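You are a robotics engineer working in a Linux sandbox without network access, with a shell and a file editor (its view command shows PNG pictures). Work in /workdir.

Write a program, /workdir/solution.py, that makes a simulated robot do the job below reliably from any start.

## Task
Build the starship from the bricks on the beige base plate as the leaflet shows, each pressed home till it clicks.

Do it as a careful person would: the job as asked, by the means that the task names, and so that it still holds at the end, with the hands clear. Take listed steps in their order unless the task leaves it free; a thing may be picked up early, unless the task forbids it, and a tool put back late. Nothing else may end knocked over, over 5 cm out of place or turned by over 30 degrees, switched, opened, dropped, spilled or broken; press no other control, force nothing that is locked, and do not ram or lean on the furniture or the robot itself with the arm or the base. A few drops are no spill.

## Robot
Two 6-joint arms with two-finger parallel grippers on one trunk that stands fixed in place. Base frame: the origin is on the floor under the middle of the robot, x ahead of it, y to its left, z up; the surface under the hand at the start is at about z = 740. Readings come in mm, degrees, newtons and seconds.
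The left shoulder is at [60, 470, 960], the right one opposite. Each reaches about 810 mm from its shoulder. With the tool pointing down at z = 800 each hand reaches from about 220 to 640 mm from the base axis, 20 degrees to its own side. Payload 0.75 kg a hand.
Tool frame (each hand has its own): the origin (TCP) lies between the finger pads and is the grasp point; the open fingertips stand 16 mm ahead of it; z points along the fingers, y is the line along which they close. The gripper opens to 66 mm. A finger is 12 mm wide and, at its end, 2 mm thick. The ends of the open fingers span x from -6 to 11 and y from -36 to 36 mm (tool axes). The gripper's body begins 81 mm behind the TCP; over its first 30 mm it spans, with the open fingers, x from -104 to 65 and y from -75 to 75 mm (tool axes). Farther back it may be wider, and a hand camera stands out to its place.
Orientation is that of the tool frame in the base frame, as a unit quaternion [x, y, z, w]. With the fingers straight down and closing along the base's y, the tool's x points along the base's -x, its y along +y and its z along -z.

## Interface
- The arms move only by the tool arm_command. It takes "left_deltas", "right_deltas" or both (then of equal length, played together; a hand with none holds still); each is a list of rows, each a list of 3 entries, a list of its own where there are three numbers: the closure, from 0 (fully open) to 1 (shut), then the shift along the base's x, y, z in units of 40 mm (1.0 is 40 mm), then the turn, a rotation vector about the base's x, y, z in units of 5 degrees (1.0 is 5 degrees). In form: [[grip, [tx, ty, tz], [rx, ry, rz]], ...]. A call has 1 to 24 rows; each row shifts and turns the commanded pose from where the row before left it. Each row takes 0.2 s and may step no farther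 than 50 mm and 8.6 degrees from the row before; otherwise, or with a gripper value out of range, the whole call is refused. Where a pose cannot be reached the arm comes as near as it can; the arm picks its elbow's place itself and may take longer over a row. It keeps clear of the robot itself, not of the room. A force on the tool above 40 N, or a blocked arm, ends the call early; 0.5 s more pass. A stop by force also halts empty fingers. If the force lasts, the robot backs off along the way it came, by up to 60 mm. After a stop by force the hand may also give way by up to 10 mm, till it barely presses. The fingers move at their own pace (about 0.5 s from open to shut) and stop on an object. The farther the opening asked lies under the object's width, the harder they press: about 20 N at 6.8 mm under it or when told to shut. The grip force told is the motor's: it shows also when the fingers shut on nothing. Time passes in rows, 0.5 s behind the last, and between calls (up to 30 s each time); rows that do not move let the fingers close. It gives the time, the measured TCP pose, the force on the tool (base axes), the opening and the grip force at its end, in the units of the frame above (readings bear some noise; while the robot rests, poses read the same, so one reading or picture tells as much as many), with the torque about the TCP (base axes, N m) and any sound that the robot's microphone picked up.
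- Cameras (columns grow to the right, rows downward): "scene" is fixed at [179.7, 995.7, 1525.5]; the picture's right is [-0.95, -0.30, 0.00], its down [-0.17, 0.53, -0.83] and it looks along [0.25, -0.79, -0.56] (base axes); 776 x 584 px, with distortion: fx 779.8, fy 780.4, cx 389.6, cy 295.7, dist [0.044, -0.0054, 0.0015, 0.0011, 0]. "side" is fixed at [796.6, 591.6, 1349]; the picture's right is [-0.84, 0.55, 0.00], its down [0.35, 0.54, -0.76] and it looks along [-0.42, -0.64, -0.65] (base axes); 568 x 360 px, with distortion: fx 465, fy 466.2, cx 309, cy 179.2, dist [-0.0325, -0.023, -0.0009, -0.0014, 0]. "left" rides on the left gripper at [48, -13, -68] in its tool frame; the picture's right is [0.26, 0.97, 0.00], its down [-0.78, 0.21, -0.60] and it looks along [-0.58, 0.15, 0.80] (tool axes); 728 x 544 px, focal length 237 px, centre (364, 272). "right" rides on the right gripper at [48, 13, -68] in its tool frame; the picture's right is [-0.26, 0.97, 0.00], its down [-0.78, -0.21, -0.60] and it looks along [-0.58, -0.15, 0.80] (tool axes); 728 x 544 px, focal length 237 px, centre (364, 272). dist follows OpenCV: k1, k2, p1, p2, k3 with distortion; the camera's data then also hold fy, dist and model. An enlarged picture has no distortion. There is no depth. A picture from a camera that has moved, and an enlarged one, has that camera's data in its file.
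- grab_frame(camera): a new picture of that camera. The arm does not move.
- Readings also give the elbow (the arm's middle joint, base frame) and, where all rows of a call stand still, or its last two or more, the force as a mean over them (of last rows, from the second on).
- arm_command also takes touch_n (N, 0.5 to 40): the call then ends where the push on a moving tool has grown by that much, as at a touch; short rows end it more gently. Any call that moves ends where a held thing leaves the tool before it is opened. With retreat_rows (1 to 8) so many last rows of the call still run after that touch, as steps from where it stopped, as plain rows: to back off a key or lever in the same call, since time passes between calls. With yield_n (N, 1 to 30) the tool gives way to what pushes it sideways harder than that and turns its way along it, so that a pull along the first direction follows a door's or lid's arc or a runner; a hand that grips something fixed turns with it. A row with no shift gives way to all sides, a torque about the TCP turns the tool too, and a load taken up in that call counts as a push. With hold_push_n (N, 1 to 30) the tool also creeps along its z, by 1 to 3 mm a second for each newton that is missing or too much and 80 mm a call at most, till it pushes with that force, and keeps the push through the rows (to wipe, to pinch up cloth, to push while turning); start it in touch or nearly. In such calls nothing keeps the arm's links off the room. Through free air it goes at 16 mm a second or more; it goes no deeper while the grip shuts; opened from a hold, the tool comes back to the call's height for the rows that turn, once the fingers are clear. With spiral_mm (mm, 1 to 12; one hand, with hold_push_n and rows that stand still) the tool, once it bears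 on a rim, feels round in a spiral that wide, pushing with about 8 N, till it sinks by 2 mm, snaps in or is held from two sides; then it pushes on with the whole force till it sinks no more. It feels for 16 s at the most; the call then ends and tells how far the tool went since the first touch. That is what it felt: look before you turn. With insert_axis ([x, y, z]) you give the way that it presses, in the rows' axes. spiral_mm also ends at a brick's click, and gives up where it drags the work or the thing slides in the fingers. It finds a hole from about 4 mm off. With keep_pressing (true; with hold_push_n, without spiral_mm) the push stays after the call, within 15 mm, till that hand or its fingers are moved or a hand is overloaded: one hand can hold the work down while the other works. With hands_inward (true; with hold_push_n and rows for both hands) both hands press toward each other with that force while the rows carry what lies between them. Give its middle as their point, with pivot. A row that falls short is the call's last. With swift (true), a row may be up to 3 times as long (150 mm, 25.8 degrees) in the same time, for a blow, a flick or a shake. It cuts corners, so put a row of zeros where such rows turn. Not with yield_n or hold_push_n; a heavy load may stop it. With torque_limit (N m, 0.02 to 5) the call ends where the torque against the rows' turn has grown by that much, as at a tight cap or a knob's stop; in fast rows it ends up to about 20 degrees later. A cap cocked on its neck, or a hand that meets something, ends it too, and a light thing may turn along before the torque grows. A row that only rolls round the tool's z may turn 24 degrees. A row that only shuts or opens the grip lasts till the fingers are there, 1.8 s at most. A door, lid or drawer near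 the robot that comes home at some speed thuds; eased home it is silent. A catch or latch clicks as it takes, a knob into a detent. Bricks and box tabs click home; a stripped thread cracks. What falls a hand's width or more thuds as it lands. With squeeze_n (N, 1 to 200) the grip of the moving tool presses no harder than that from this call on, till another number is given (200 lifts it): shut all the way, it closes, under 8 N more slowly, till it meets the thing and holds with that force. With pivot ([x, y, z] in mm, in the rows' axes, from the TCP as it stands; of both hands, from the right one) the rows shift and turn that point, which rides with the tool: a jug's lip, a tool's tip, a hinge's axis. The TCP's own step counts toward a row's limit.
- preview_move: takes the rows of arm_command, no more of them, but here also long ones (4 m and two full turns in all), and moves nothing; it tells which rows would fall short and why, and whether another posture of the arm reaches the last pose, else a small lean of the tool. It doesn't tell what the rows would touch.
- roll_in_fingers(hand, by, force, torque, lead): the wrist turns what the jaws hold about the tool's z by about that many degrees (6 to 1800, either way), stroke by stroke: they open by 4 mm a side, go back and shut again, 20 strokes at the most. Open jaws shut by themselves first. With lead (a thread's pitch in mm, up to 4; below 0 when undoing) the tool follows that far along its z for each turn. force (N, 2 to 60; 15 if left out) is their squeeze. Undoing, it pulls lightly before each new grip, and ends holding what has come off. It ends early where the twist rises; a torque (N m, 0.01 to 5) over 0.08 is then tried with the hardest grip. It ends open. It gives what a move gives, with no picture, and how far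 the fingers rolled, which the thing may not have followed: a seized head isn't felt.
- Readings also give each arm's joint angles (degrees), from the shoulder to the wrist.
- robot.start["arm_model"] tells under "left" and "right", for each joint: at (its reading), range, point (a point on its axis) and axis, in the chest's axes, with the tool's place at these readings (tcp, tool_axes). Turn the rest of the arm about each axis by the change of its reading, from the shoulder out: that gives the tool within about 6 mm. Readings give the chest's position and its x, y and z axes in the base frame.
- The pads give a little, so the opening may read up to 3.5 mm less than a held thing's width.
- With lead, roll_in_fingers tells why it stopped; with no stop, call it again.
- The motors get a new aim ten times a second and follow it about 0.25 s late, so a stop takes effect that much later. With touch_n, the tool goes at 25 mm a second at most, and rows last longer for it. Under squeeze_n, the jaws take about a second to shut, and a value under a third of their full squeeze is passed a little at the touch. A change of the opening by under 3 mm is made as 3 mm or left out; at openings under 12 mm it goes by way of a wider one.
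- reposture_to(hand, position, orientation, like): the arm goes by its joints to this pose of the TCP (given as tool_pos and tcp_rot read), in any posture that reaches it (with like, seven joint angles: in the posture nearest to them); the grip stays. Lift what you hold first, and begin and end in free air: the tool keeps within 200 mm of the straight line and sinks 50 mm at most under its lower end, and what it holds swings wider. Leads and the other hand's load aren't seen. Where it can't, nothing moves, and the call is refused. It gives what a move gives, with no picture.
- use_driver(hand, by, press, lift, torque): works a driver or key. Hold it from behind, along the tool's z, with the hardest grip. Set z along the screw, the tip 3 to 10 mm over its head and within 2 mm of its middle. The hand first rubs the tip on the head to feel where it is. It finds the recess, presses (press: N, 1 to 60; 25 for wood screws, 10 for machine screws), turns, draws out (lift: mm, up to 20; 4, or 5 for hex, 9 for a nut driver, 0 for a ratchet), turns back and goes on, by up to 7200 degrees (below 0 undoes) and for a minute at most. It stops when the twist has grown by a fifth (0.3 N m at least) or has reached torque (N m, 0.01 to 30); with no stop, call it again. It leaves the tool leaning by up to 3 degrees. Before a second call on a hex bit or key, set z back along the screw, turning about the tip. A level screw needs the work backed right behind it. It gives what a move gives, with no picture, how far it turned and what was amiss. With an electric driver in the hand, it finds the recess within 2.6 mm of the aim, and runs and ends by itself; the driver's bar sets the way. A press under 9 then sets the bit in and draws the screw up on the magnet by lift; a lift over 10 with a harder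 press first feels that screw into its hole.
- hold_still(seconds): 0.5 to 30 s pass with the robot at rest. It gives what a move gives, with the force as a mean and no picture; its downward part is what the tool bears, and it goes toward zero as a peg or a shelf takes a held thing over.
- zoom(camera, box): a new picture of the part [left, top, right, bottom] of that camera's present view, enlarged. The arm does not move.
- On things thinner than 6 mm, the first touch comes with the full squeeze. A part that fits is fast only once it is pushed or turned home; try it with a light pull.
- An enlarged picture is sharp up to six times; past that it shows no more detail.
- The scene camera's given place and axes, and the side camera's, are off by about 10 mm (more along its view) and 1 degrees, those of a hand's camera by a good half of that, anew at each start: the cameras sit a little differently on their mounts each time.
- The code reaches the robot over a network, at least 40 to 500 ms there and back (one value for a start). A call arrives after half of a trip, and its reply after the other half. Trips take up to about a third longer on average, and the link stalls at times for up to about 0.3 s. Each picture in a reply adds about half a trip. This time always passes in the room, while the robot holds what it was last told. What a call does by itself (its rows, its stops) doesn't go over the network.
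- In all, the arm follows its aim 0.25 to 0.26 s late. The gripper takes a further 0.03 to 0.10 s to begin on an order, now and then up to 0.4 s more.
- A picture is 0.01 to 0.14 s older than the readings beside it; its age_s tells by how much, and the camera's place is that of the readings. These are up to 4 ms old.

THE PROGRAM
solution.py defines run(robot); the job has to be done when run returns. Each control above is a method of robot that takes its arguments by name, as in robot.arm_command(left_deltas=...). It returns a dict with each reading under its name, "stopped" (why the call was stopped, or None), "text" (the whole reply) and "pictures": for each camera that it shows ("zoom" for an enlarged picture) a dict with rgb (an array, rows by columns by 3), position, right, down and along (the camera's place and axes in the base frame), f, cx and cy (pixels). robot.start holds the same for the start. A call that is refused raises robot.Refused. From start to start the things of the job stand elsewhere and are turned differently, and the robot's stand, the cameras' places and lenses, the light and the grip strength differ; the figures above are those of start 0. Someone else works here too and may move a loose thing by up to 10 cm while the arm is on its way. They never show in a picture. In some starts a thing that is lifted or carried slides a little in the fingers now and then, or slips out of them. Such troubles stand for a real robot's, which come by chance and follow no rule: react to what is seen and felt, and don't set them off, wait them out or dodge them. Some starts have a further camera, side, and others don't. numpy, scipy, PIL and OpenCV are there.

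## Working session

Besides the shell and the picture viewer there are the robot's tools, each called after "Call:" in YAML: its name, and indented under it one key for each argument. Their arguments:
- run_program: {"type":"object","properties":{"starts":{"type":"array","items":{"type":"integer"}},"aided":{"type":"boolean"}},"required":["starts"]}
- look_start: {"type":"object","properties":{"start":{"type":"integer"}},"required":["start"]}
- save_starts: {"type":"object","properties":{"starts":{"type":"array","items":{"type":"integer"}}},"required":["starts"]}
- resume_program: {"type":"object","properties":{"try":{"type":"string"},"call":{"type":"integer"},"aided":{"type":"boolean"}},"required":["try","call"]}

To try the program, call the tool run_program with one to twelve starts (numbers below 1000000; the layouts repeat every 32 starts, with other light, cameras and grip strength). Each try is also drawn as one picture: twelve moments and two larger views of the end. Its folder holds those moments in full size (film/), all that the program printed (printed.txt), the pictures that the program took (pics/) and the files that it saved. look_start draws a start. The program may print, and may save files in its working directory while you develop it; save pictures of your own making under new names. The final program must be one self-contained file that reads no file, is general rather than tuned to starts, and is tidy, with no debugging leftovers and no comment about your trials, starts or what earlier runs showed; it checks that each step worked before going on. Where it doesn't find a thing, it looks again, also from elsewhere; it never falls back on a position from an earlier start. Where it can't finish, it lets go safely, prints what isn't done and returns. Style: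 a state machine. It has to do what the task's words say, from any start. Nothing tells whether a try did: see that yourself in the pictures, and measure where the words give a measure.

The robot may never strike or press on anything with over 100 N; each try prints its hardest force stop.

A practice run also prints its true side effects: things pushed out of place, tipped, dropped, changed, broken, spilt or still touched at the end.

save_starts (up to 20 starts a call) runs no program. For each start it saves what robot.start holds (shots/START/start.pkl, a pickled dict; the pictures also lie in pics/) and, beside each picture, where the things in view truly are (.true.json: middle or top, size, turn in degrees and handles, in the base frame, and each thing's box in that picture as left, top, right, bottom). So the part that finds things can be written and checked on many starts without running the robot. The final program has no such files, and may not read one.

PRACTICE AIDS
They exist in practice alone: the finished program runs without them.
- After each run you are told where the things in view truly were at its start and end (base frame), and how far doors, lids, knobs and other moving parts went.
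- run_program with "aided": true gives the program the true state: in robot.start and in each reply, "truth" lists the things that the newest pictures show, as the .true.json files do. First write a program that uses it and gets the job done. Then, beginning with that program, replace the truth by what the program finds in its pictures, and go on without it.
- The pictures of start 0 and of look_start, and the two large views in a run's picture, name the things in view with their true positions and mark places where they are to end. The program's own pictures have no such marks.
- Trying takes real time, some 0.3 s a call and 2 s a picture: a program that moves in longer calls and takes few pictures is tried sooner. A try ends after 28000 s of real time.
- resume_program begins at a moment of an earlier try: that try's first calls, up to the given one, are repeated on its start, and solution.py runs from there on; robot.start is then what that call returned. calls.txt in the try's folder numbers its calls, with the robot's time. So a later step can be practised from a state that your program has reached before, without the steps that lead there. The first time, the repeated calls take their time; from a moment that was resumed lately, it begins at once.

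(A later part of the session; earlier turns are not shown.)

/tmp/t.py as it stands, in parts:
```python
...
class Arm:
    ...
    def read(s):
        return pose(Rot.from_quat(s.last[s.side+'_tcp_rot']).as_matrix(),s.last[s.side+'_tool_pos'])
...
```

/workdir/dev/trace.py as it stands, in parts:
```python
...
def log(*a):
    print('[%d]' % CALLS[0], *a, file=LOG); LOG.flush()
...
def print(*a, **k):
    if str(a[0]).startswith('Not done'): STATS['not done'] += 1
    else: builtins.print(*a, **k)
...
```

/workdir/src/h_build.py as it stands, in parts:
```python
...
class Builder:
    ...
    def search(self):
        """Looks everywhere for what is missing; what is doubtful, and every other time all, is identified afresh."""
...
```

```bash
cd /workdir; cat > /tmp/w/tdrift.py <<'EOF'
import glob,re,numpy as np
rows=[]
for d in sorted(glob.glob('runs/039_start*')+glob.glob('runs/041_start*')+glob.glob('runs/035_start*')):
    L=open(d+'/log.txt').read().split('\n'); prev=None; n=0; w=0
    for l in L:
        m=re.search(r'CHOOSE.*drift \[(.*?)\]',l)
        if 'tamping' in l: n+=1
        if m:
            cur=np.array(m.group(1).split(),float)
            if prev is not None and n>=4: print(d[5:],n,'tampings, moved',(cur-prev).round(1))
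            prev=cur;n=0
    # which action brought the click in tamp
    for i,l in enumerate(L):
        if 'HEARD' in l and 'click' in l:
            k=next(x for x in L[i+1:] if 'text' not in x and 'STOPPED' not in x)
            rows.append(re.sub(r'\[\d+\]\s+','',k).split(' F')[0][:10])
from collections import Counter
print(Counter(rows).most_common(12))
EOF
python3 /tmp/w/tdrift.py; grep -n "class Relief" -A 62 src/f_chart.py
```

```text
035_start75 10 tampings, moved [-9.  -8.2 -0.6]
035_start85 8 tampings, moved [ 2.8 -3.9 -0.6]
035_start90 10 tampings, moved [ 4.2 -2.8  0.4]
039_start141 8 tampings, moved [-8.  -8.6  0.2]
039_start159 10 tampings, moved [-0.4 -3.  -0.7]
039_start177 10 tampings, moved [-1.4 -4.8  0.7]
041_start192 10 tampings, moved [0.2 1.9 1.7]
041_start195 6 tampings, moved [ -9.8 -23.3   7.2]
041_start200 7 tampings, moved [ 4.3  2.5 -0.6]
041_start203 10 tampings, moved [-5.4 -6.3  0.3]
[('wiggle', 296), ('push 21', 158), ('push 24', 111), ('push 15', 91), ('push 33', 17), ('push 2', 7), ('level    o', 1), ('hold True ', 1), ('DRAG 15.2 ', 1)]
91:class Relief:
92-    """The heights of what stands around a place, to tell where there is room for the hand."""
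93-    RADIUS = 170
94-    MARGINS, PENALTIES = (0.0, 1.4, 3.4), (30.0, 5.0, 1.5)
95-
96-    def __init__(self, ground, middle, solids):
97-        half = int(self.RADIUS * Chart.SCALE)
98-        column, row = np.int32(Chart.pixel(middle))
99-        self.corner = np.array([column - half, row - half])
100-        shift = np.float32([[1, 0, -self.corner[0]], [0, 1, -self.corner[1]]])
101-        self.heights = cv2.warpAffine(ground, shift, (2 * half, 2 * half), flags=cv2.INTER_NEAREST,
102-                                      borderMode=cv2.BORDER_REPLICATE)
103-        for shape, where in solids:
104-            self.raise_by(shape, where)
105-        self.widened = [cv2.dilate(self.heights, disc(2 * margin * Chart.SCALE + 1)) for margin in self.MARGINS]
106-
107-    def raise_by(self, shape, where):
108-        pixels = Chart.pixel(apply(where, shape.extremes)) - self.corner
109-        low, high = (np.int32(v).clip(0, len(self.heights)) for v in (pixels.min(0), pixels.max(0) + 2))
110-        if (high <= low).any():
111-            return
112-        grid = Chart.place(np.dstack(np.meshgrid(*map(np.arange, low, high))) + self.corner)
113-        normals = shape.outer[:, :3] @ where[:3, :3].T
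114-        beside = grid @ normals[:, :2].T + shape.outer[:, 3] - normals @ where[:3, 3]
115-        upward = normals[:, 2] > 0.05
116-        top = (-beside[..., upward] / normals[upward, 2]).min(2)
117-        within = (beside + top[..., None] * normals[:, 2]).max(2) < 0.2
118-        part = self.heights[low[1]:high[1], low[0]:high[0]]
119-        part[within] = np.maximum(part, top)[within]
120-
121-    def gaps(self, points, heights):
122-        pixels = np.int32(Chart.pixel(points) - self.corner + 0.5).clip(0, len(heights) - 1)
123-        return points[..., 2] - heights[pixels[..., 1], pixels[..., 0]]
124-
125-    def costs(self, tools, openings):
126-        """For each pose of the tool, how badly the hand fits in; below 20 it touches nothing."""
127-        local = HAND + np.reshape(openings, (-1, 1, 1)) / 2 * HAND_OPENS[:, None] * Y
128-        points = local @ tools[:, :3, :3].transpose(0, 2, 1) + tools[:, None, :3, 3]
129-        depths = np.array([(HAND_MARGINS - self.gaps(points, heights)).max(1) for heights in self.widened])
130-        return self.PENALTIES @ depths.clip(0, 1.5) + 5 * np.maximum(depths[0] - 1.5, 0)
131-
132-    def drop(self, points):
133-        """How far a body with these points would sink till it rests."""
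134-        return self.gaps(points, cv2.erode(self.heights, disc(7))).min()
135-
136-
137-# ---------------------------------------------------------------------------
138-# The starship, and what is known of the table
139-# ---------------------------------------------------------------------------
140-
141-
142-@dataclass(eq=False)
143-class Part:
144-    step: int
145-    colour: str
146-    shape: Solid
147-    cell: np.ndarray        # its pose on the plate
148-
149-    def __str__(self):
150-        return f"the {self.colour} {self.shape.name} of step {self.step}"
151-
152-
153-def leaflet_part(step, colour, name, column, row, level, across=False):
```

```bash
cd /workdir; for s in 039_start130 039_start133 041_start196; do echo == $s; grep "CHOOSE\|DRAG\|ACCEPT\|TUG\|REGRIP\|DROPPED\|find_plate" runs/$s/log.txt | cut -c1-100 | awk '/CHOOSE/{s=$0; sub(/.*drift/,"",s); if (s==p) next; p=s} !/ACCEPT/{print}' | head -34; done
```

```text
== 039_start130
[105] CHOOSE t=199 built 0, loose 19 drift [ 17. -17.   0.]
[163]    TUG False pl 0.87 0.98 [-0.6 -0.1 -0.1 -0.1] z 15.7
[187]    DRAG 15.1 8.3 [-9.6 15.6 -0.3 -0.2  0.   0.1]
[202] CHOOSE t=326 built 1, loose 18 drift [ 0.8 -1.1  0.3]
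[273] CHOOSE t=410 built 2, loose 17 drift [-2.8 -4.   0.7]
[345] CHOOSE t=492 built 3, loose 16 drift [-33.1   7.2   1.6]
[349]    find_plate True [-0.  -0.4  0.3  0.3 -0.  -0.2]
[355] CHOOSE t=518 built 3, loose 16 drift [-33.1   6.8   1.5]
[389]    DRAG 15.1 8.6 [29.8 -2.9  0.1 -0.1 -0.1 -2. ]
[403] CHOOSE t=575 built 4, loose 15 drift [-0.1  1.9  0.2]
[478] CHOOSE t=674 built 5, loose 14 drift [-1.4 -4.5 -0.3]
[530] CHOOSE t=749 built 6, loose 13 drift [ 0.3 -8.7 -0.7]
[574]    DRAG 15.4 8.2 [ 3.7 12.6 -0.4 -0.2  0.   1. ]
[578] CHOOSE t=807 built 7, loose 12 drift [-1.2  0.7  0.1]
[629] CHOOSE t=866 built 8, loose 11 drift [ 1.7  1.5 -0.2]
[699] CHOOSE t=957 built 9, loose 10 drift [ 1.5 -0.4  0.7]
[735] CHOOSE t=1002 built 10, loose 9 drift [ 4.5 -4.2  0.7]
[809] CHOOSE t=1103 built 11, loose 8 drift [ 1.7 -6.2  1.5]
[861] CHOOSE t=1177 built 12, loose 7 drift [  1.9 -10.1   4.5]
[908] CHOOSE t=1232 built 13, loose 6 drift [  5.1 -13.1   4.3]
[968] CHOOSE t=1322 built 14, loose 5 drift [  4.6 -16.5   4.4]
[1011] CHOOSE t=1374 built 15, loose 4 drift [  5.3 -16.4   4. ]
[1067] CHOOSE t=1447 built 16, loose 3 drift [  1.6 -17.3   5.4]
[1156] CHOOSE t=1575 built 17, loose 2 drift [  1.8 -17.5   5.7]
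[1218] CHOOSE t=1662 built 18, loose 1 drift [  0.5 -21.1   5. ]
[1285] CHOOSE t=1756 built 19, loose 0 drift [ -0.3 -23.6   4.8]
== 039_start133
[107] CHOOSE t=266 built 0, loose 19 drift [17. 17.  0.]
[143]    DRAG 15.1 9.2 [-19.4 -21.7   1.1  -0.2   0.1   0.2]
[157] CHOOSE t=354 built 1, loose 18 drift [-2.2 -0.1 -0.3]
[202] CHOOSE t=425 built 2, loose 17 drift [-3.8 -3.4  0. ]
[260]    TUG False pl 0.77 0.86 [-1.2 -0.  -0.   0.1] z 9.8
[319] CHOOSE t=624 built 3, loose 16 drift [-16.7 -30.8   2.9]
[352]    DRAG 15.1 7.9 [16.3 27.9  1.1 -0.2  0.1 -2.9]
[367] CHOOSE t=700 built 4, loose 15 drift [-1.4 -1.9  0.7]
[422] CHOOSE t=806 built 5, loose 14 drift [-1.  -2.2  0.9]
[455] CHOOSE t=861 built 6, loose 13 drift [-1.7 -2.9  1.5]
[526] CHOOSE t=995 built 7, loose 12 drift [-1.2 -5.4  0.9]
[572] CHOOSE t=1070 built 8, loose 11 drift [ 0.  -1.8 -0.3]
[647] CHOOSE t=1202 built 9, loose 10 drift [-2.1 -0.2 -0.7]
[700] CHOOSE t=1291 built 10, loose 9 drift [-1.3  1.8 -0.5]
[724]    find_plate True [-0.2 -0.4  0.3  0.   0.1  0.1]
[738] CHOOSE t=1389 built 10, loose 9 drift [-1.5  1.4 -0.4]
[769] CHOOSE t=1440 built 11, loose 8 drift [-1.8  0.6 -0.1]
[830] CHOOSE t=1550 built 12, loose 7 drift [ 3.2  0.8 -0.2]
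[844] DROPPED t=1578 
[850]    find_plate True [ 0.2 -0.8  0.1 -0.1  0.2  0.1]
[862] CHOOSE t=1622 built 12, loose 7 drift [ 3.5  0.  -0.1]
[900] CHOOSE t=1686 built 13, loose 6 drift [ 9.6  4.3 -0.4]
[924]    find_plate True [ 0.1 -0.3  0.2 -0.   0.2  0. ]
[941] CHOOSE t=1798 built 13, loose 6 drift [ 9.8  4.  -0.3]
[976] CHOOSE t=1865 built 14, loose 5 drift [ 7.9  1.7 -1.1]
[1051] CHOOSE t=2003 built 15, loose 4 drift [ 9.9  2.5 -0.4]
[1114] CHOOSE t=2122 built 16, loose 3 drift [10.6  0.7  0.1]
[1171] CHOOSE t=2230 built 17, loose 2 drift [11.6  2.9  0.1]
[1228] CHOOSE t=2340 built 18, loose 1 drift [13.6  2.1  0.6]
[1273] CHOOSE t=2418 built 19, loose 0 drift [9.6 0.1 0.8]
== 041_start196
[101] CHOOSE t=211 built 0, loose 19 drift [17. 17.  0.]
[134]    DRAG 15.3 8.0 [-18.2 -19.4   1.1   0.   -0.1   0.4]
[148] CHOOSE t=282 built 1, loose 18 drift [ 1.1  0.2 -0.2]
[198] CHOOSE t=352 built 2, loose 17 drift [ 1.3  2.7 -0.2]
[284] CHOOSE t=489 built 3, loose 16 drift [-18.7  -0.3  -1.4]
[320]    TUG False pl 0.75 0.86 [-0.2  0.6  0.2  0.1] z 12.9
[344]    DRAG 15.3 7.7 [16.3 -4.   1.3  0.2 -0.2  1.9]
[359] CHOOSE t=584 built 4, loose 15 drift [-4.5 -0.7  1.3]
[403] CHOOSE t=642 built 5, loose 14 drift [-0.7  5.6  0.9]
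[439] CHOOSE t=690 built 6, loose 13 drift [-1.9  6.2  0.2]
[479] CHOOSE t=747 built 7, loose 12 drift [-1.8  5.5  0.4]
[523] CHOOSE t=807 built 8, loose 11 drift [-2.9  3.9  1. ]
[595] CHOOSE t=918 built 9, loose 10 drift [ 0.7 15.3  0.3]
[640] CHOOSE t=982 built 10, loose 9 drift [ 2.2 19.   0.5]
[704] CHOOSE t=1089 built 11, loose 8 drift [ 1.8 20.7  0.4]
[756]    DRAG 15.3 7.4 [ -0.9 -24.    0.9   0.   -0.1  -1.1]
[760] CHOOSE t=1184 built 12, loose 7 drift [ 1.6  1.7 -0.1]
[797] CHOOSE t=1243 built 13, loose 6 drift [ 2.5  0.3 -0.6]
[840]    TUG False pl 0.67 0.73 [ 0.1 -0.  -0.3 -0.1] z 13.4
[873] CHOOSE t=1357 built 14, loose 5 drift [-4.4  2.1 -0.2]
[923] CHOOSE t=1431 built 15, loose 4 drift [-4.3  3.4  0.1]
[983] CHOOSE t=1533 built 16, loose 3 drift [-2.4  6.1  0.4]
[1051] CHOOSE t=1654 built 17, loose 2 drift [-2.1  7.5  0.2]
[1088] CHOOSE t=1713 built 18, loose 1 drift [-3.6  7.   0.5]
[1152]    TUG False pl 0.62 0.67 [ 0.1  0.2  0.  -0.1] z 14.2
[1185] CHOOSE t=1859 built 19, loose 0 drift [-1.2  9.5  0.5]
```

```bash
cd /workdir; ls; cat build.sh; wc -l src/*; ls runs | tail -15
```

```text
__pycache__
build.sh
dev
leaflet.png
pics
runs
shots
solution.py
src
start0
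truth.py
#!/bin/bash
# usage: build.sh [dev files appended after src]
cd /workdir; cat src/*.py "$@" > solution.py; python3 -m py_compile solution.py && wc -l solution.py
    91 src/a_base.py
   156 src/b_shapes.py
   259 src/c_picture.py
   391 src/d_arm.py
   238 src/e_finding.py
   389 src/f_chart.py
   367 src/g_plan.py
   651 src/h_build.py
  2542 total
039_start176
039_start177
040_start79
041_start192
041_start193
041_start195
041_start196
041_start200
041_start201
041_start202
041_start203
041_start204
041_start207
041_start210
041_start212
```

```bash
cd /workdir; cat src/h_build.py
```

```text
# ---------------------------------------------------------------------------
# The state machine
# ---------------------------------------------------------------------------

TIME_LIMIT = 6000.0
CELLS = [np.array([x, y, BOARD_Z]) for y, xs in ((-450, (320, 480, 640)), (-150, (640, 480, 320)),
                                                 (150, (320, 480, 640)), (450, (640, 480, 320))) for x in xs]
FARTHEST = 790.0            # from a shoulder, that a brick can be taken
GENTLE, FIRM = 6, 200       # limits to the squeeze, N
BOTTOM = -Z * HEIGHT / 2
ENGAGED = 1.0               # how high a brick stands on its studs once they have entered it
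DIPPED = 1.4                # how low its pivot is once the corner has dipped between them


def around(point, half_x, half_y):
    return point + box_corners((-half_x, -half_y, 0), (half_x, half_y, 0))


def backed_off(tool, distance):
    """The tool raised square to the line along which its fingers close."""
    return shifted(tool, distance * unit(Z - tool[:3, 1] * tool[2, 1]))


def believable(seen, known, eye):
    """A pose as seen, with no more change in depth than its change across the view bears out."""
    step, sight = (seen - known)[:3, 3], unit(known[:3, 3] - eye)
    most = 1.7 * np.linalg.norm(np.cross(step, sight))
    return shifted(seen, (np.clip(step @ sight, -most, most) - step @ sight) * sight)


class Seat:
    """How a brick stands to its place on the plate, in the frame of that place."""

    def __init__(self, place, brick, eye):
        self.pose = inverse(place) @ brick
        self.height = self.offset(BOTTOM)[2]
        angles = turn_of(self.pose[:3, :3])
        self.yaw, self.tilt = angles[2], np.linalg.norm(angles[:2])
        self.sight = apply(self.pose, BOTTOM) - apply(inverse(place), eye)

    def offset(self, point):
        return apply(self.pose, point) - point

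    def misfit(self, height):
        """Its sideways offset if it stands that high; a picture tells depth less well than the rest."""
        return np.linalg.norm((self.offset(BOTTOM) - self.sight * (self.height - height) / self.sight[2])[:2])


class Builder:
    """Each state is a method that returns the next state:

    calibrate_cameras > calibrate_arms > survey > identify > lay_out > choose > inspect > grasp > weigh > decide, then
    set_down > choose, or approach > land > hook > level > press > release > verify (> tamp > verify) > accept > choose.
    A brick that doesn't go on leads to lift_off > decide; one that isn't where it should be to lost, or search, > survey.
    The last part, or the last try, leads to finish.
    """

    def __init__(self, robot):
        self.sounds, self.tries = Counter(), Counter()      # both since the last part was done
        self.arms = [Arm(robot, side, self.sounds) for side in ("left", "right")]
        self.arm, self.scene = self.arms[0], Scene()
        self.planner = Planner(self.scene, self.arms)
        self.cells, self.suspects, self.spots = CELLS, [], []       # where to look: roughly, at any rate, if need be
        self.home = self.last_place = self.plan = self.correction = None
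        self.held = self.cell = self.corner = self.seat = self.touched_at = None
        self.on_studs = False       # the held brick may have taken hold of studs
        self.unsure = False         # a brick has popped loose, and a later click may be its own

    def run(self):
        state = self.calibrate_cameras
        while state is not None:
            try:
                state = state()
            except Dropped:
                state = self.dropped
            except (self.arm.robot.Refused, ValueError, cv2.error):
                state = self.recover if self.again("recover", 6) else None
            if state is not None and not self.arm.loaded and self.arm.reply["time"] > TIME_LIMIT:
                state = self.finish
        for part in LEAFLET:
            if part not in self.scene.built:
                print(f"Not done: {part}.")

    def again(self, name, limit):
        """Counts a try; tells whether it is within the limit."""
        self.tries[name] += 1
        return self.tries[name] <= limit

    @property
    def clicked(self):
        return self.sounds["click"] > self.sounds["pop"]

    # ---- Moving and looking ----

    def travel(self, target):
        load = [apply(self.held, self.plan.brick.shape.extremes)] if self.arm.loaded else []
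        return any(self.arm.travel(target, self.scene.ceiling, load, clearance) for clearance in (20.0, 60.0))

    def park(self):
        target = pose(tool_rotation(0), (300, 400 * self.arm.sign, 980))
        if self.arm.tool[2, 3] < 900:
            self.travel(target)
        self.arm.swing(target)

    def use(self, arm):
        if arm is not self.arm:
            self.park()
            self.arm = arm

    def nearest_arm(self, point):
        return min(self.arms, key=lambda arm: np.linalg.norm(point - arm.chain.shoulder) - 15 * (arm is self.arm))

    def viewer(self, spot):
        """The arm that looks at a spot. On the plate, where the ship may hide it, the arms take turns."""
        on_plate = np.linalg.norm((spot - self.scene.plate[:3, 3])[:2]) < 80
        return self.arms[(self.arms.index(self.nearest_arm(spot)) + on_plate * self.tries["search"]) % 2]

    def face(self, point, distance, tilt=12, swing=0.0):
        """Takes the hand camera to where it sees a point from this distance, clear of the fingers."""
        arm, tools, costs = self.arm, [], []
        for angle, share in itertools.product(range(tilt, 56, 3), (1.0, 0.5, 0.0)):
            rotation = tool_rotation(arm.chain.bearing(point) + share * swing, angle)
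            tools.append(pose(rotation, point - rotation @ (distance * turn(-Y * 12) @ Z + arm.mount[:3, 3])))
            costs.append(0.1 * angle - 12 * share + max(arm.chain.bends(tools[-1])[1] - MAX_STRETCH, 0))
        if not arm.loaded:
            arm.set_opening(FULL_OPENING)
        self.travel(tools[(arm.chain.strain(np.array(tools)).clip(max=HOPELESS) + costs).argmin()])

    def look(self, points):
        """A picture around the points, without the brick in the hand."""
        picture = self.arm.look(points)
        if self.arm.loaded:
            picture = picture.without([apply(self.arm.tool @ self.held, self.plan.brick.shape.extremes)], 0.5)
        return picture

    def find_plate(self):
        """Looks for the plate near its last place, then farther off. Returns the picture that shows it, or None."""
        scene = self.scene
        for distance, reach, swing in ((210, 25, 0), (330, 110, 0), (330, 110, -35), (330, 110, 35)):
            self.face(scene.plate[:3, 3], distance, swing=swing)
            picture = self.look(around(scene.plate[:3, 3], 70 + reach, 70 + reach))
            fit = search_plate(picture, scene.parts(), levelled(scene.plate), reach)
            if fit.share > 0.5 and fit.outline > 0.5:
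                if np.linalg.norm(difference(fit.pose, scene.plate)[:2]) > 30:
                    self.home = levelled(fit.pose)
                scene.plate = fit.pose
                return picture
        return None

    def track(self, picture, guess):
        """Follows the plate in a picture from close by."""
        parts = self.scene.parts()
        fit = count_studs(picture, parts, track_plate(picture, parts, guess), guess)
        if fit.share < 0.55 or fit.outline < 0.55:
            fit = max(fit, search_plate(picture, parts, guess, 20), key=lambda f: f.score)
        if fit.share > 0.42:
            self.scene.plate = fit.pose
        return fit.share > 0.42

    def measure_hold(self, guesses=(), blockers=()):
        """Finds from a close-up how the brick sits in the fingers; without guesses, whether it has slid in them."""
        arm, brick = self.arm, self.plan.brick
        picture = arm.look(apply(arm.tool @ self.held, 1.5 * brick.shape.corners)).unmasked()
        blockers, starts = [*arm.fingers(0.8), *blockers], guesses or [self.held]
        before = rate_pose(picture, [(brick.shape, np.eye(4))], arm.tool @ self.held, blockers)
        steps = [np.zeros(6)] + [sign * step for step in np.diag([2.5, 0, 2.5, 0, 8, 0])[[0, 2, 4]] for sign in (1, -1)]
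        fit = Fit(before.pose)
        for step, start in itertools.product(steps, starts):
            fit = max(fit, fit_brick(picture, brick, arm.tool @ nudged(start, step), blockers), key=lambda f: f.score)
            if not guesses and fit.share > brick.share - 0.08:
                break
        if fit.share > 0.4 and (guesses or fit.share > before.share + 0.04):
            seen = fit.pose if guesses else believable(fit.pose, before.pose, picture.eye)
            self.held, brick.share = inverse(arm.tool) @ seen, fit.share
        return fit.share > 0.4

    def watch(self, wide=False):
        """Measures the held brick against its place on the plate."""
        arm, scene, guess = self.arm, self.scene, self.scene.plate
        if self.touched_at is not None:
            guess = shifted(guess, (apply(arm.tool @ self.held, BOTTOM) - self.touched_at) * (0.5, 0.5, 0))
        near = pose(turn(Z * heading_of(-arm.tool[:3, 0])), apply(guess @ self.cell, BOTTOM))
        region = apply(guess, PLATE_CORNERS) if wide else apply(near, box_corners((-55, -48, 0), (25, 48, 0)))
        picture = self.look(region)
        seen = self.track(picture, guess) & self.measure_hold(blockers=scene.blockers())
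        self.seat = Seat(scene.plate @ self.cell, arm.tool @ self.held, picture.eye)
        self.touched_at = apply(arm.tool @ self.held, BOTTOM) if self.seat.height < 8 else None
        return seen

    def over_cell(self, height, outward, lean=1.0):
        """The tool's pose with the brick leaning on its low corner, which is so far above and outside its place."""
        leaned = leaning(self.plan.brick.shape, self.corner, lean)
        return self.scene.plate @ self.cell @ shifted(leaned, np.r_[outward * self.corner, height]) @ inverse(self.held)

    def pry(self):
        """Rolls the held brick off the studs, toward the plate's middle; bearing down keeps the plate flat."""
        arm, foot = self.arm, apply(self.arm.tool @ self.held, BOTTOM)
        across = unit(arm.tool[:3, 1] * (1, 1, 0))
        across *= np.copysign(1, (self.scene.plate[:3, 3] - foot) @ across)
        edge = apply(inverse(arm.tool), foot + across * (arm.opening + 1) / 2)
        arm.push(8, edge, pause=0)
        arm.turn_about(edge, np.outer((4, 8, 13, 18, 18, 18), np.cross(Z, across)))
        arm.push(0, edge)

    def lifts_plate(self):
        """Raises the held brick off the studs. Tells whether the plate came along, and if so sets it down again."""
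        arm, scene = self.arm, self.scene
        start, plate = arm.tool, scene.plate
        foot = apply(inverse(plate) @ start @ self.held, BOTTOM)
        arm.glide(shifted(start, Z * 14), stride=4, learn=False)
        found = self.track(self.look(apply(plate, PLATE_CORNERS)), plate)
        self.on_studs = not found or (apply(scene.plate, foot) - apply(plate, foot))[2] > 5
        if self.on_studs:
            scene.plate = plate
            arm.glide(shifted(start, -Z), stride=4, learn=False)
        return self.on_studs

    def seen_in_place(self, picture):
        scene, brick = self.scene, self.plan.brick
        brick.pose = scene.plate @ self.cell
        fit = fit_brick(picture, brick, brick.pose, scene.blockers())
        self.seat = Seat(brick.pose, fit.pose, picture.eye)
        return fit.share > 0.4 and self.seat.misfit(0.5) < 1.5 and abs(self.seat.yaw) < 6 and self.seat.tilt < 8

    def let_go(self, opening):
        arm = self.arm
        if arm.loaded:
            self.plan.brick.pose = arm.tool @ self.held
        arm.loaded = self.on_studs = False
        arm.move_fingers(min(opening, FULL_OPENING), squeeze_n=FIRM)
        arm.glide(backed_off(arm.tool, 40), stride=10, learn=False)

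    def note_brick(self, picture, spot, reach, known=None, leaning=()):
        """Puts the brick that a picture shows near a spot on record, in place of the known one. Returns it or None."""
        scene = self.scene
        brick = scene.identify(picture, spot, reach, known, leaning if known is None else [known.shape])
        if known in scene.bricks:
            scene.bricks.remove(known)
        if brick is None:
            self.last_place = spot
            return None
        if known or self.plan and np.linalg.norm(difference(brick.pose, self.plan.brick.pose)[:3]) < 8:
            brick.moves, brick.failed = self.plan.brick.moves, self.plan.brick.failed
        seen, brick.pose = brick.pose, scene.rested(brick, picture.eye)
        self.correction = seen[:3, 3] - brick.pose[:3, 3]
        scene.bricks.append(brick)
        return brick

    def note_released(self):
        """Looks where the brick lies that the hand has just let go."""
        brick = self.plan.brick
        brick.moves += 1
        place = brick.pose[:3, 3]
        found = self.note_brick(self.arm.look(around(place, 50, 50)), place, 20, brick)
        return self.choose if found else self.lost

    def glance(self, spots):
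        """Notes the bricks that are in plain view at these spots, looking at several from one place."""
        scene = self.scene
        while spots := [spot for spot in spots if not scene.explains(spot)]:
            first = min(spots, key=lambda spot: np.linalg.norm(spot - self.arm.tool[:3, 3])
                        + 1000 * (self.nearest_arm(spot) is not self.arm))
            group = [spot for spot in spots if np.linalg.norm(spot - first) < 150]
            spots = [spot for spot in spots if np.linalg.norm(spot - first) >= 150]
            self.use(self.nearest_arm(first))
            self.face((np.min(group, axis=0) + np.max(group, axis=0)) / 2, 240)
            for spot in itertools.filterfalse(scene.explains, group):
                picture = self.arm.look(around(spot, 50, 50))
                brick = self.note_brick(picture, spot, 20)
                if brick and not picture.shows(apply(brick.pose, brick.shape.outline + 7 * unit(brick.shape.outline))).all():
                    scene.bricks.remove(brick)

    def strays(self):
        """The spots where something loose lies on the plate."""
        self.use(self.nearest_arm(self.scene.plate[:3, 3]))
        picture = self.find_plate()
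        return [] if picture is None else self.scene.strays(picture)

    # ---- States: getting to know the robot and the table ----

    def calibrate_cameras(self):
        for self.arm in self.arms:
            self.park()
        for self.arm in self.arms:
            for heading in (0, 40, -40):
                self.arm.swing(pose(tool_rotation(heading, 0.4 * abs(heading)), (300, 400 * self.arm.sign, 980)))
                if self.arm.calibrate_camera():
                    break
        return self.calibrate_arms

    def calibrate_arms(self):
        """Both arms look at the plate from several sides; their joint readings are corrected to agree."""
< truncated lines 295-373 >
...     scene = self.scene
        doubtful = [brick for brick in scene.bricks if self.tries["search"] % 2 == 0 or scene.surplus(brick) > 0]
        scene.bricks = [brick for brick in scene.bricks if brick not in doubtful]
        self.cells = CELLS
        self.suspects = self.strays() + sorted((brick.pose[:3, 3] for brick in doubtful), key=lambda place: place[1])
        return self.survey

    # ---- States: taking a brick ----

    def choose(self):
        """Picks the easiest part of the step that is due, unless another brick has to be moved first."""
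        scene = self.scene
        left = [part for part in LEAFLET if part not in scene.built]
        if not left or not self.again("choose", 25):
            return self.finish
        options = [(brick, part) for part in left for brick in scene.bricks
                   if part.step == left[0].step and same_kind(brick, part)]
        strays = [brick for brick in scene.bricks if scene.on_plate(brick)]
        if strays:
            options = [option for option in options if strays == [option[0]]] or [(brick, None) for brick in strays]
        plans = [plan for plan in itertools.starmap(self.planner.picking, options) if plan.cost < np.inf]
        if not plans or scene.surplus(plans[0].brick) > 0 and self.tries["search"] < 1:
            return self.search
        self.plan = min(plans, key=lambda plan: plan.cost + 0.3 * (plan.arm is not self.arm) + 30 * max(0.75 - plan.brick.share, 0))
        if self.plan.cramped and self.again("clear", 3):
            plans = [self.planner.picking(brick, None) for brick in self.planner.in_the_way(self.plan.brick, self.plan.part)]
            self.plan = min([plan for plan in plans if plan.cost < np.inf and not plan.cramped],
                            key=lambda plan: plan.cost, default=self.plan)
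        self.tries["inspect"] = 0
        return self.inspect

    def inspect(self):
        """Makes sure of the brick from just above it, and plans the grip anew."""
        plan, place = self.plan, self.plan.brick.pose[:3, 3]
        self.use(plan.arm)
        self.arm.set_opening(min(max(plan.opening, 44.0), FULL_OPENING))
        arrived = self.travel(backed_off(plan.brick.pose @ plan.askew, 32))
        brick = self.note_brick(self.arm.look(around(place, 42, 42)), place, 16, plan.brick)
        if brick is None or not arrived:
            plan.brick.failed.append(plan.brick.pose @ plan.askew)
        if brick is None:
            return self.lost
        if not same_kind(brick, plan.brick) or self.scene.on_plate(brick) != self.scene.on_plate(plan.brick):
            return self.choose
        self.plan = self.planner.picking(brick, plan.part, self.arm, 1 + 12 * self.tries["inspect"])
        if self.plan.cost == np.inf or self.plan.cramped > plan.cramped and self.again("cramped", 2):
            return self.choose
        change = difference(brick.pose @ self.plan.askew, plan.brick.pose @ plan.askew)
        if self.plan.arm is self.arm and np.linalg.norm(change[3:]) < 20:
            return self.grasp
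        return self.inspect if self.again("inspect", 3) else self.choose

    def grasp(self):
        """Closes gently, and firmly only on the brick's faces: one that is caught by its edges would shoot away."""
        plan, arm, brick = self.plan, self.arm, self.plan.brick
        seen = shifted(brick.pose, self.correction)
        arm.glide(backed_off(seen @ plan.askew, 28), pause=0)
        arm.move_fingers(min(plan.opening, FULL_OPENING))
        for height in (13.0, 1.0):
            if not arm.glide(backed_off(seen @ plan.askew, height), stride=5):
                return self.missed
            fit = fit_brick(arm.look(apply(seen, 1.6 * brick.shape.corners)).unmasked(), brick, seen, arm.fingers())
            if fit.share < 0.4:
                return self.missed
            seen = pose(seen[:3, :3], fit.pose[:3, 3])
        arm.settle(seen @ plan.askew, TIPS, np.array([2.0, 2.0, 0.9, 3, 3, 5]), rounds=5)
        arm.move_fingers(0.0, squeeze_n=GENTLE)
        if abs(arm.opening - np.ptp(brick.shape.extremes @ plan.held[:3, 1])) < 2:
            arm.move_fingers(0.0, squeeze_n=FIRM)
        if arm.opening < (7 if self.scene.on_plate(brick) else EMPTY_OPENING):
            return self.missed
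        self.held, self.correction = inverse(plan.held), inverse(arm.tool) @ seen
        self.scene.bricks.remove(brick)
        arm.loaded, self.on_studs = True, self.scene.on_plate(brick) and brick.pose[2, 2] > 0.99
        return self.weigh

    def missed(self):
        plan = self.plan
        plan.brick.failed.append(plan.brick.pose @ plan.askew)
        self.let_go(plan.opening)
        return self.note_released()

    def weigh(self):
        """Lifts the brick and sees how it sits in the fingers. One that is caught askew is put down in the open;
        on the plate, where the fingers may have caught the ship, they let go on the spot."""
        arm, taken_at = self.arm, self.arm.tool
        if self.on_studs:
            self.pry()
            if self.lifts_plate():
                return self.missed
        arm.glide_through([shifted(arm.tool, Z * 6), shifted(taken_at, Z * 28)], stride=7)
        self.tries["approach"] = self.tries["tamp"] = 0
        if self.measure_hold([self.held, self.correction]):
            return self.decide
        if not self.scene.on_plate(self.plan.brick):
            return self.set_down
        arm.glide(taken_at, stride=7)
        return self.missed

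    def decide(self):
        """Whether the brick can be pressed on as it sits in the fingers, or had better be put down first."""
        plan, arm = self.plan, self.arm
        if plan.part is None or arm.reading("grip_force") < 2 * GENTLE:
            return self.set_down
        cost, self.cell = (column[0] for column in self.planner.placing(arm, inverse(self.held)[None], plan.part))
        if cost > SET_DOWN and cost >= self.planner.setting_down(arm, plan.brick, self.held, plan.part)[0]:
            return self.set_down
        return self.approach

    def set_down(self):
        """Puts the brick on a free spot, turned so that it is easier to take from there."""
        arm, brick = self.arm, self.plan.brick
        target = self.planner.setting_down(arm, brick, self.held, self.plan.part)[1]
        if not self.travel(shifted(target, Z * 14)) and self.again("set down", 3):
            brick.failed.append(target)
            return self.set_down
        arm.glide(shifted(target, -Z), stride=4, learn=False)
        self.let_go(arm.opening + 12)
        brick.pose = self.scene.fallen(brick)
        return self.note_released()

    def dropped(self):
        """The brick has left the fingers: it is looked for below them."""
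        self.last_place = apply(self.arm.tool, self.held[:3, 3])
        self.let_go(RELEASE_OPENING)
        return self.lost

    # ---- States: pressing it on ----

    def approach(self):
        """Brings the brick over its place and finds the plate beneath it."""
        held, corners = self.held, self.planner.low_corners(self.arm, self.held, self.plan.part, self.cell)
        self.corner, self.touched_at = corners[self.tries["approach"] // 2 % len(corners)], None
        if not self.again("approach", 6):
            return self.regrip
        self.travel(self.over_cell(26, 2.0))
        if not self.watch(wide=True):
            return self.regrip if self.find_plate() is None else self.decide
        slid = np.linalg.norm(difference(self.held, held) / (1, 1, 1, 3, 3, 3))
        return self.land if slid < 1.5 else self.decide

    def regrip(self):
        """The brick doesn't go on with this grip, so another will be preferred."""
        self.planner.failed.append(self.scene.plate @ self.cell @ inverse(self.held))
        return self.set_down

    def land(self):
        """Comes down leaning, so that the low corner dips between the studs a little outside its place."""
        arm, self.on_studs, self.tries["hook"] = self.arm, True, 0
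        clear = 1.1 + 1.6 * np.abs(self.scene.away_from_neighbour(self.plan.part) @ self.cell[:3, :2])
        arm.glide(self.over_cell(8, clear), stride=4)
        arm.glide_through([self.over_cell(4, clear), self.over_cell(-1.2, np.minimum(clear, 1.4))], stride=2.7, learn=False)
        return self.hook if self.watch() else self.lift_off

    def hook(self):
        """Draws the low corner in against its stud; if it hasn't dipped, it is first moved over the gap."""
        pivot = pivot_of(self.plan.brick.shape, self.corner)
        offset = self.seat.offset(pivot)
        outward, dipped = offset[:2] * self.corner, offset[2] < DIPPED
        if dipped and np.abs(outward + 0.05).max() < 0.45 + 0.13 * self.tries["hook"]:
            return self.level
        if offset[2] > 4.5 or np.abs(outward).max() > 4.5 or not self.again("hook", 5):
            return self.lift_off
        goal = np.minimum(outward, 0) - 0.9 if dipped and outward.min() > -0.6 else 0.9
        self.arm.slide(apply(self.held, pivot), (self.scene.plate @ self.cell)[:3, :2] @ ((goal - outward) * self.corner))
        return self.hook if self.watch() else self.lift_off

    def level(self):
        """Rights the brick about its low corner under a light load, and twists it if the studs don't enter."""
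        arm, shape = self.arm, self.plan.brick.shape
        arm.glide_through([self.over_cell(-3.0, -0.5, lean) for lean in np.linspace(1, 0, 7)], learn=False)
        for twists_left in (2, 1, 0):
            if not self.watch():
                return self.lift_off
            if self.seat.misfit(ENGAGED) < 0.45 and abs(self.seat.yaw) < 1.3 and self.seat.height < 1.5:
                return self.press
            if self.clicked and self.seat.misfit(0.5) < 1.5:
                return self.release
            if self.seat.misfit(STUD_HEIGHT) > 1.1 or self.seat.height > 3:
                break
            if twists_left:
                arm.wiggle(apply(self.held, BOTTOM), Z * (6 - 0.7 * shape.length), -Z * self.seat.yaw)
        return self.press if self.seat.misfit(ENGAGED) < 1.0 and self.seat.height < 3 else self.lift_off

    def press(self):
        """Bears down on the brick till it clicks, is well on its studs, or slides in the fingers."""
        arm, held, point = self.arm, self.held, apply(self.held, BOTTOM)
        for force in (15, 21):
            if self.clicked or not arm.push(force, point) or self.clicked or not self.watch():
                break
            if self.seat.height > 1.3 and (force > 15 or self.seat.misfit(STUD_HEIGHT) > 0.6):
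                arm.push(2, point)
                return self.lift_off
            if np.linalg.norm(difference(self.held, held)[:3]) > 1.0 or self.seat.height < 0.8 < self.plan.brick.shape.length - 2:
                break
        arm.push(2, point)
        return self.release

    def lift_off(self):
        """Takes the brick up for another try, unless it turns out that the studs have entered it."""
        return self.release if self.lifts_plate() else self.decide

    def release(self):
        """Lets go; if the plate has wandered, it is first slid back by the brick, in a grip too light to pry."""
        arm, scene = self.arm, self.scene
        drift = difference(self.home, scene.plate) * (1, 1, 0, 0, 0, 1)
        if max(np.linalg.norm(drift[:2]) / 12, abs(drift[5]) / 7) > (1 if self.cell[2, 3] < HEIGHT else 2):
            on_hand = inverse(arm.tool) @ scene.plate
            arm.move_fingers(0.0, squeeze_n=GENTLE)
            arm.glide(nudged(scene.plate, drift + (0, 0, 1.5, 0, 0, 0)) @ inverse(on_hand), stride=3, learn=False)
            scene.plate = arm.tool @ on_hand
        self.let_go(RELEASE_OPENING + 2 * (self.plan.brick.shape.form == "round"))
        return self.verify

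    def verify(self):
        """A part is done when it has clicked and is seen in its place."""
        scene, brick = self.scene, self.plan.brick
        picture = self.arm.look(apply(scene.plate, PLATE_CORNERS))
        if not (self.track(picture.without([apply(brick.pose, brick.shape.extremes)], 1.0), scene.plate)
                and self.seen_in_place(picture)):
            picture = self.find_plate()
            if picture is None:
                return self.finish
            if not self.seen_in_place(picture):
                return self.note_released()
        return self.accept if self.clicked and (self.tries["tamp"] or not self.unsure) else self.tamp

    def tamp(self):
        """Presses on the brick with the fingertips, rocking them; after a pop, also on the parts around it."""
        arm, scene = self.arm, self.scene
        ways = self.planner.tampings(arm, self.plan.part, self.cell, scene.built if self.sounds["pop"] else [])
        if not self.again("tamp", len(ways)):
            return self.accept if self.sounds["click"] or self.seat.misfit(0) < 0.45 else self.note_released()
        tool, point, forces = ways[self.tries["tamp"] - 1]
        step = arm.miss(scene.plate @ tool, point)
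        if np.linalg.norm(step[:3]) > 60 or np.linalg.norm(step[3:]) > 25:
            self.travel(shifted(scene.plate @ tool, Z * 34))
            self.track(arm.look(apply(scene.plate, PLATE_CORNERS)), scene.plate)
        target, clicks = scene.plate @ tool, self.sounds["click"]
        arm.move_fingers(TAMP_OPENING)
        arm.glide_through([shifted(target, Z * 20), shifted(target, Z * 7)], stride=8)
        arm.settle(shifted(target, Z * 5), point, np.array([1.2, 1.2, 2.5, 3, 3, 5]), rounds=4)
        arm.glide(shifted(target, -Z * 2.5), stride=3, learn=False)
        for force in forces:
            if not arm.push(force, point) or self.sounds["click"] > clicks:
                break
            if not arm.wiggle(point, 5 * np.cross(target[:3, 1], Z)) or self.sounds["click"] > clicks:
                break
        arm.push(0, point, pause=0)
        arm.glide(shifted(target, Z * 20), stride=12, learn=False, pause=0)
        arm.set_opening(44.0)
        self.travel(backed_off(scene.plate @ self.cell @ inverse(self.held), 40))
        return self.verify

    def accept(self):
        self.scene.built.append(self.plan.part)
        if not self.clicked:
            self.unsure = True
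            print(f"Seen in place and pressed hard, but a click is missing ({dict(self.sounds)}): {self.plan.part}.")
        for record in (self.sounds, self.tries, self.planner.failed):
            record.clear()
        return self.choose

    def recover(self):
        """A move was refused or a picture made no sense: what is held is put down, and the table is looked over."""
        self.arm.aim_guessed = True
        if self.arm.loaded:
            return self.missed if self.on_studs else self.set_down
        if self.tries["recover"] > 3:
            return self.finish
        return self.calibrate_arms if self.home is None else self.search

    def finish(self):
        """Takes the hands away."""
        self.park()


def run(robot):
    Builder(robot).run()
```

```bash
cd /workdir; sed -n 290,378p src/h_build.py
```

```text
                    break
        return self.calibrate_arms

    def calibrate_arms(self):
        """Both arms look at the plate from several sides; their joint readings are corrected to agree."""
        if not self.again("calibrate", 4):
            return self.finish
        scene, views, misfits = self.scene, [], []
        scene.plate, turned = None, 20 * (self.tries["calibrate"] - 1)
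        for arm in sorted(self.arms, key=lambda arm: arm is not self.arm):
            self.use(arm)
            arm.set_opening(FULL_OPENING)
            self.travel(pose(tool_rotation((turned - 30) * arm.sign, 10), (430 - 2 * turned, 100 * arm.sign, 1030)))
            spotted = spot_plate(arm.zoom([0, 0, *arm.lens.size]))
            if spotted is not None and scene.plate is not None:
                spotted = max(spotted @ yawed((0, 90, 180, 270)), key=lambda p: p[:3, 0] @ scene.plate[:3, 0])
            scene.plate = scene.plate if spotted is None else spotted
            if scene.plate is None:
                return self.calibrate_arms
            for distance, tilt, swing in ((290, 0, 0), (210, 10, -40), (210, 10, 40), (240, 30, 0), (180, -10, 0)):
                reach = 20 if sum(view[0] is arm for view in views) > 1 else 40
                self.face(scene.plate[:3, 3], distance, tilt, swing)
                picture = arm.look(apply(scene.plate, PLATE_CORNERS * (0.9 + reach / 100)))
                fit = search_plate(picture, scene.parts(), scene.plate, reach)
                if fit.share > 0.5:
                    views.append((arm, arm.joints, inverse(picture.camera) @ fit.pose))
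                    scene.plate, misfits = calibrate_joints(self.arms, views, scene.plate)
        if min(sum(view[0] is arm for view in views) for arm in self.arms) < 3 or np.median(misfits) > 3.5:
            return self.calibrate_arms
        return self.survey

    def survey(self):
        """Charts the table, or a part of it, and marks the spots where something small lies."""
        scene, chart, searches = self.scene, Chart(), self.tries["search"]
        for cell in sorted(self.cells, key=lambda cell: cell[1] * self.arm.sign < 0):
            self.use(self.nearest_arm(cell))
            self.face(cell, 330, 0, -(0.5, 0.0, 1.0)[searches % 3] * self.arm.chain.bearing(cell))
            chart.add(self.arm.look(around(cell, 125, 160)), cell)
        if self.cells is CELLS:
            scene.take_over(chart)
        if scene.board is None:
            return self.search
        clutter = cv2.erode(np.uint8(scene.clutter), disc(45 if searches or self.cells is not CELLS else 1)) > 0
        ignored = clutter | scene.taken(4) | chart.filled(apply(scene.plate, PLATE.corners), 8)
        spots = [scene.on_ground(spot) for spot in chart.spots(ignored, 0.05 if searches < 2 else 0.02)[:45]]
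        self.spots = [spot for spot in spots if np.linalg.norm(spot - self.nearest_arm(spot).chain.shoulder) < FARTHEST]
        return self.identify

    def identify(self):
        """Finds out what lies at the spots. Those that stay unclear get a close look while a brick is missing."""
        scene, searches = self.scene, self.tries["search"]
        if self.home is None and not searches:
            self.glance(self.spots)
        on_ship = [scene.on_top(apply(scene.plate, part.cell[:3, 3])) for part in scene.built[::-1] if searches]
        for index, spot in enumerate(self.suspects + self.spots + on_ship):
            if (index < len(self.suspects) or scene.missing()) and not scene.explains(spot):
                self.use(self.viewer(spot))
                self.face(spot, 170, swing=(0, -30, 30)[searches % 3])
                self.note_brick(self.arm.look(around(spot, 50, 50)), spot, 20, leaning=scene.missing())
        if self.home is not None:
            return self.choose
        return self.search if not searches and any(map(scene.surplus, LEAFLET)) else self.lay_out

    def lay_out(self):
        """Chooses which way the ship points on the plate, and where the plate is kept while it is built."""
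        self.scene.plate, self.home = self.planner.lay_out()
        return self.choose

    def lost(self):
        """Looks for a brick around the place where it was last."""
        scene, place = self.scene, self.last_place
        if not self.again("lost", 8):
            return self.search
        self.cells, self.suspects = [np.r_[place[:2], BOARD_Z]], []
        if np.linalg.norm((place - scene.plate[:3, 3])[:2]) < 150:
            self.suspects = self.strays()
        self.suspects.append(scene.on_top(place))
        return self.survey

    def search(self):
        """Looks everywhere for what is missing; what is doubtful, and every other time all, is identified afresh."""
        if not self.again("search", 5):
            return self.finish
        scene = self.scene
        doubtful = [brick for brick in scene.bricks if self.tries["search"] % 2 == 0 or scene.surplus(brick) > 0]
        scene.bricks = [brick for brick in scene.bricks if brick not in doubtful]
        self.cells = CELLS
        self.suspects = self.strays() + sorted((brick.pose[:3, 3] for brick in doubtful), key=lambda place: place[1])
        return self.survey
```

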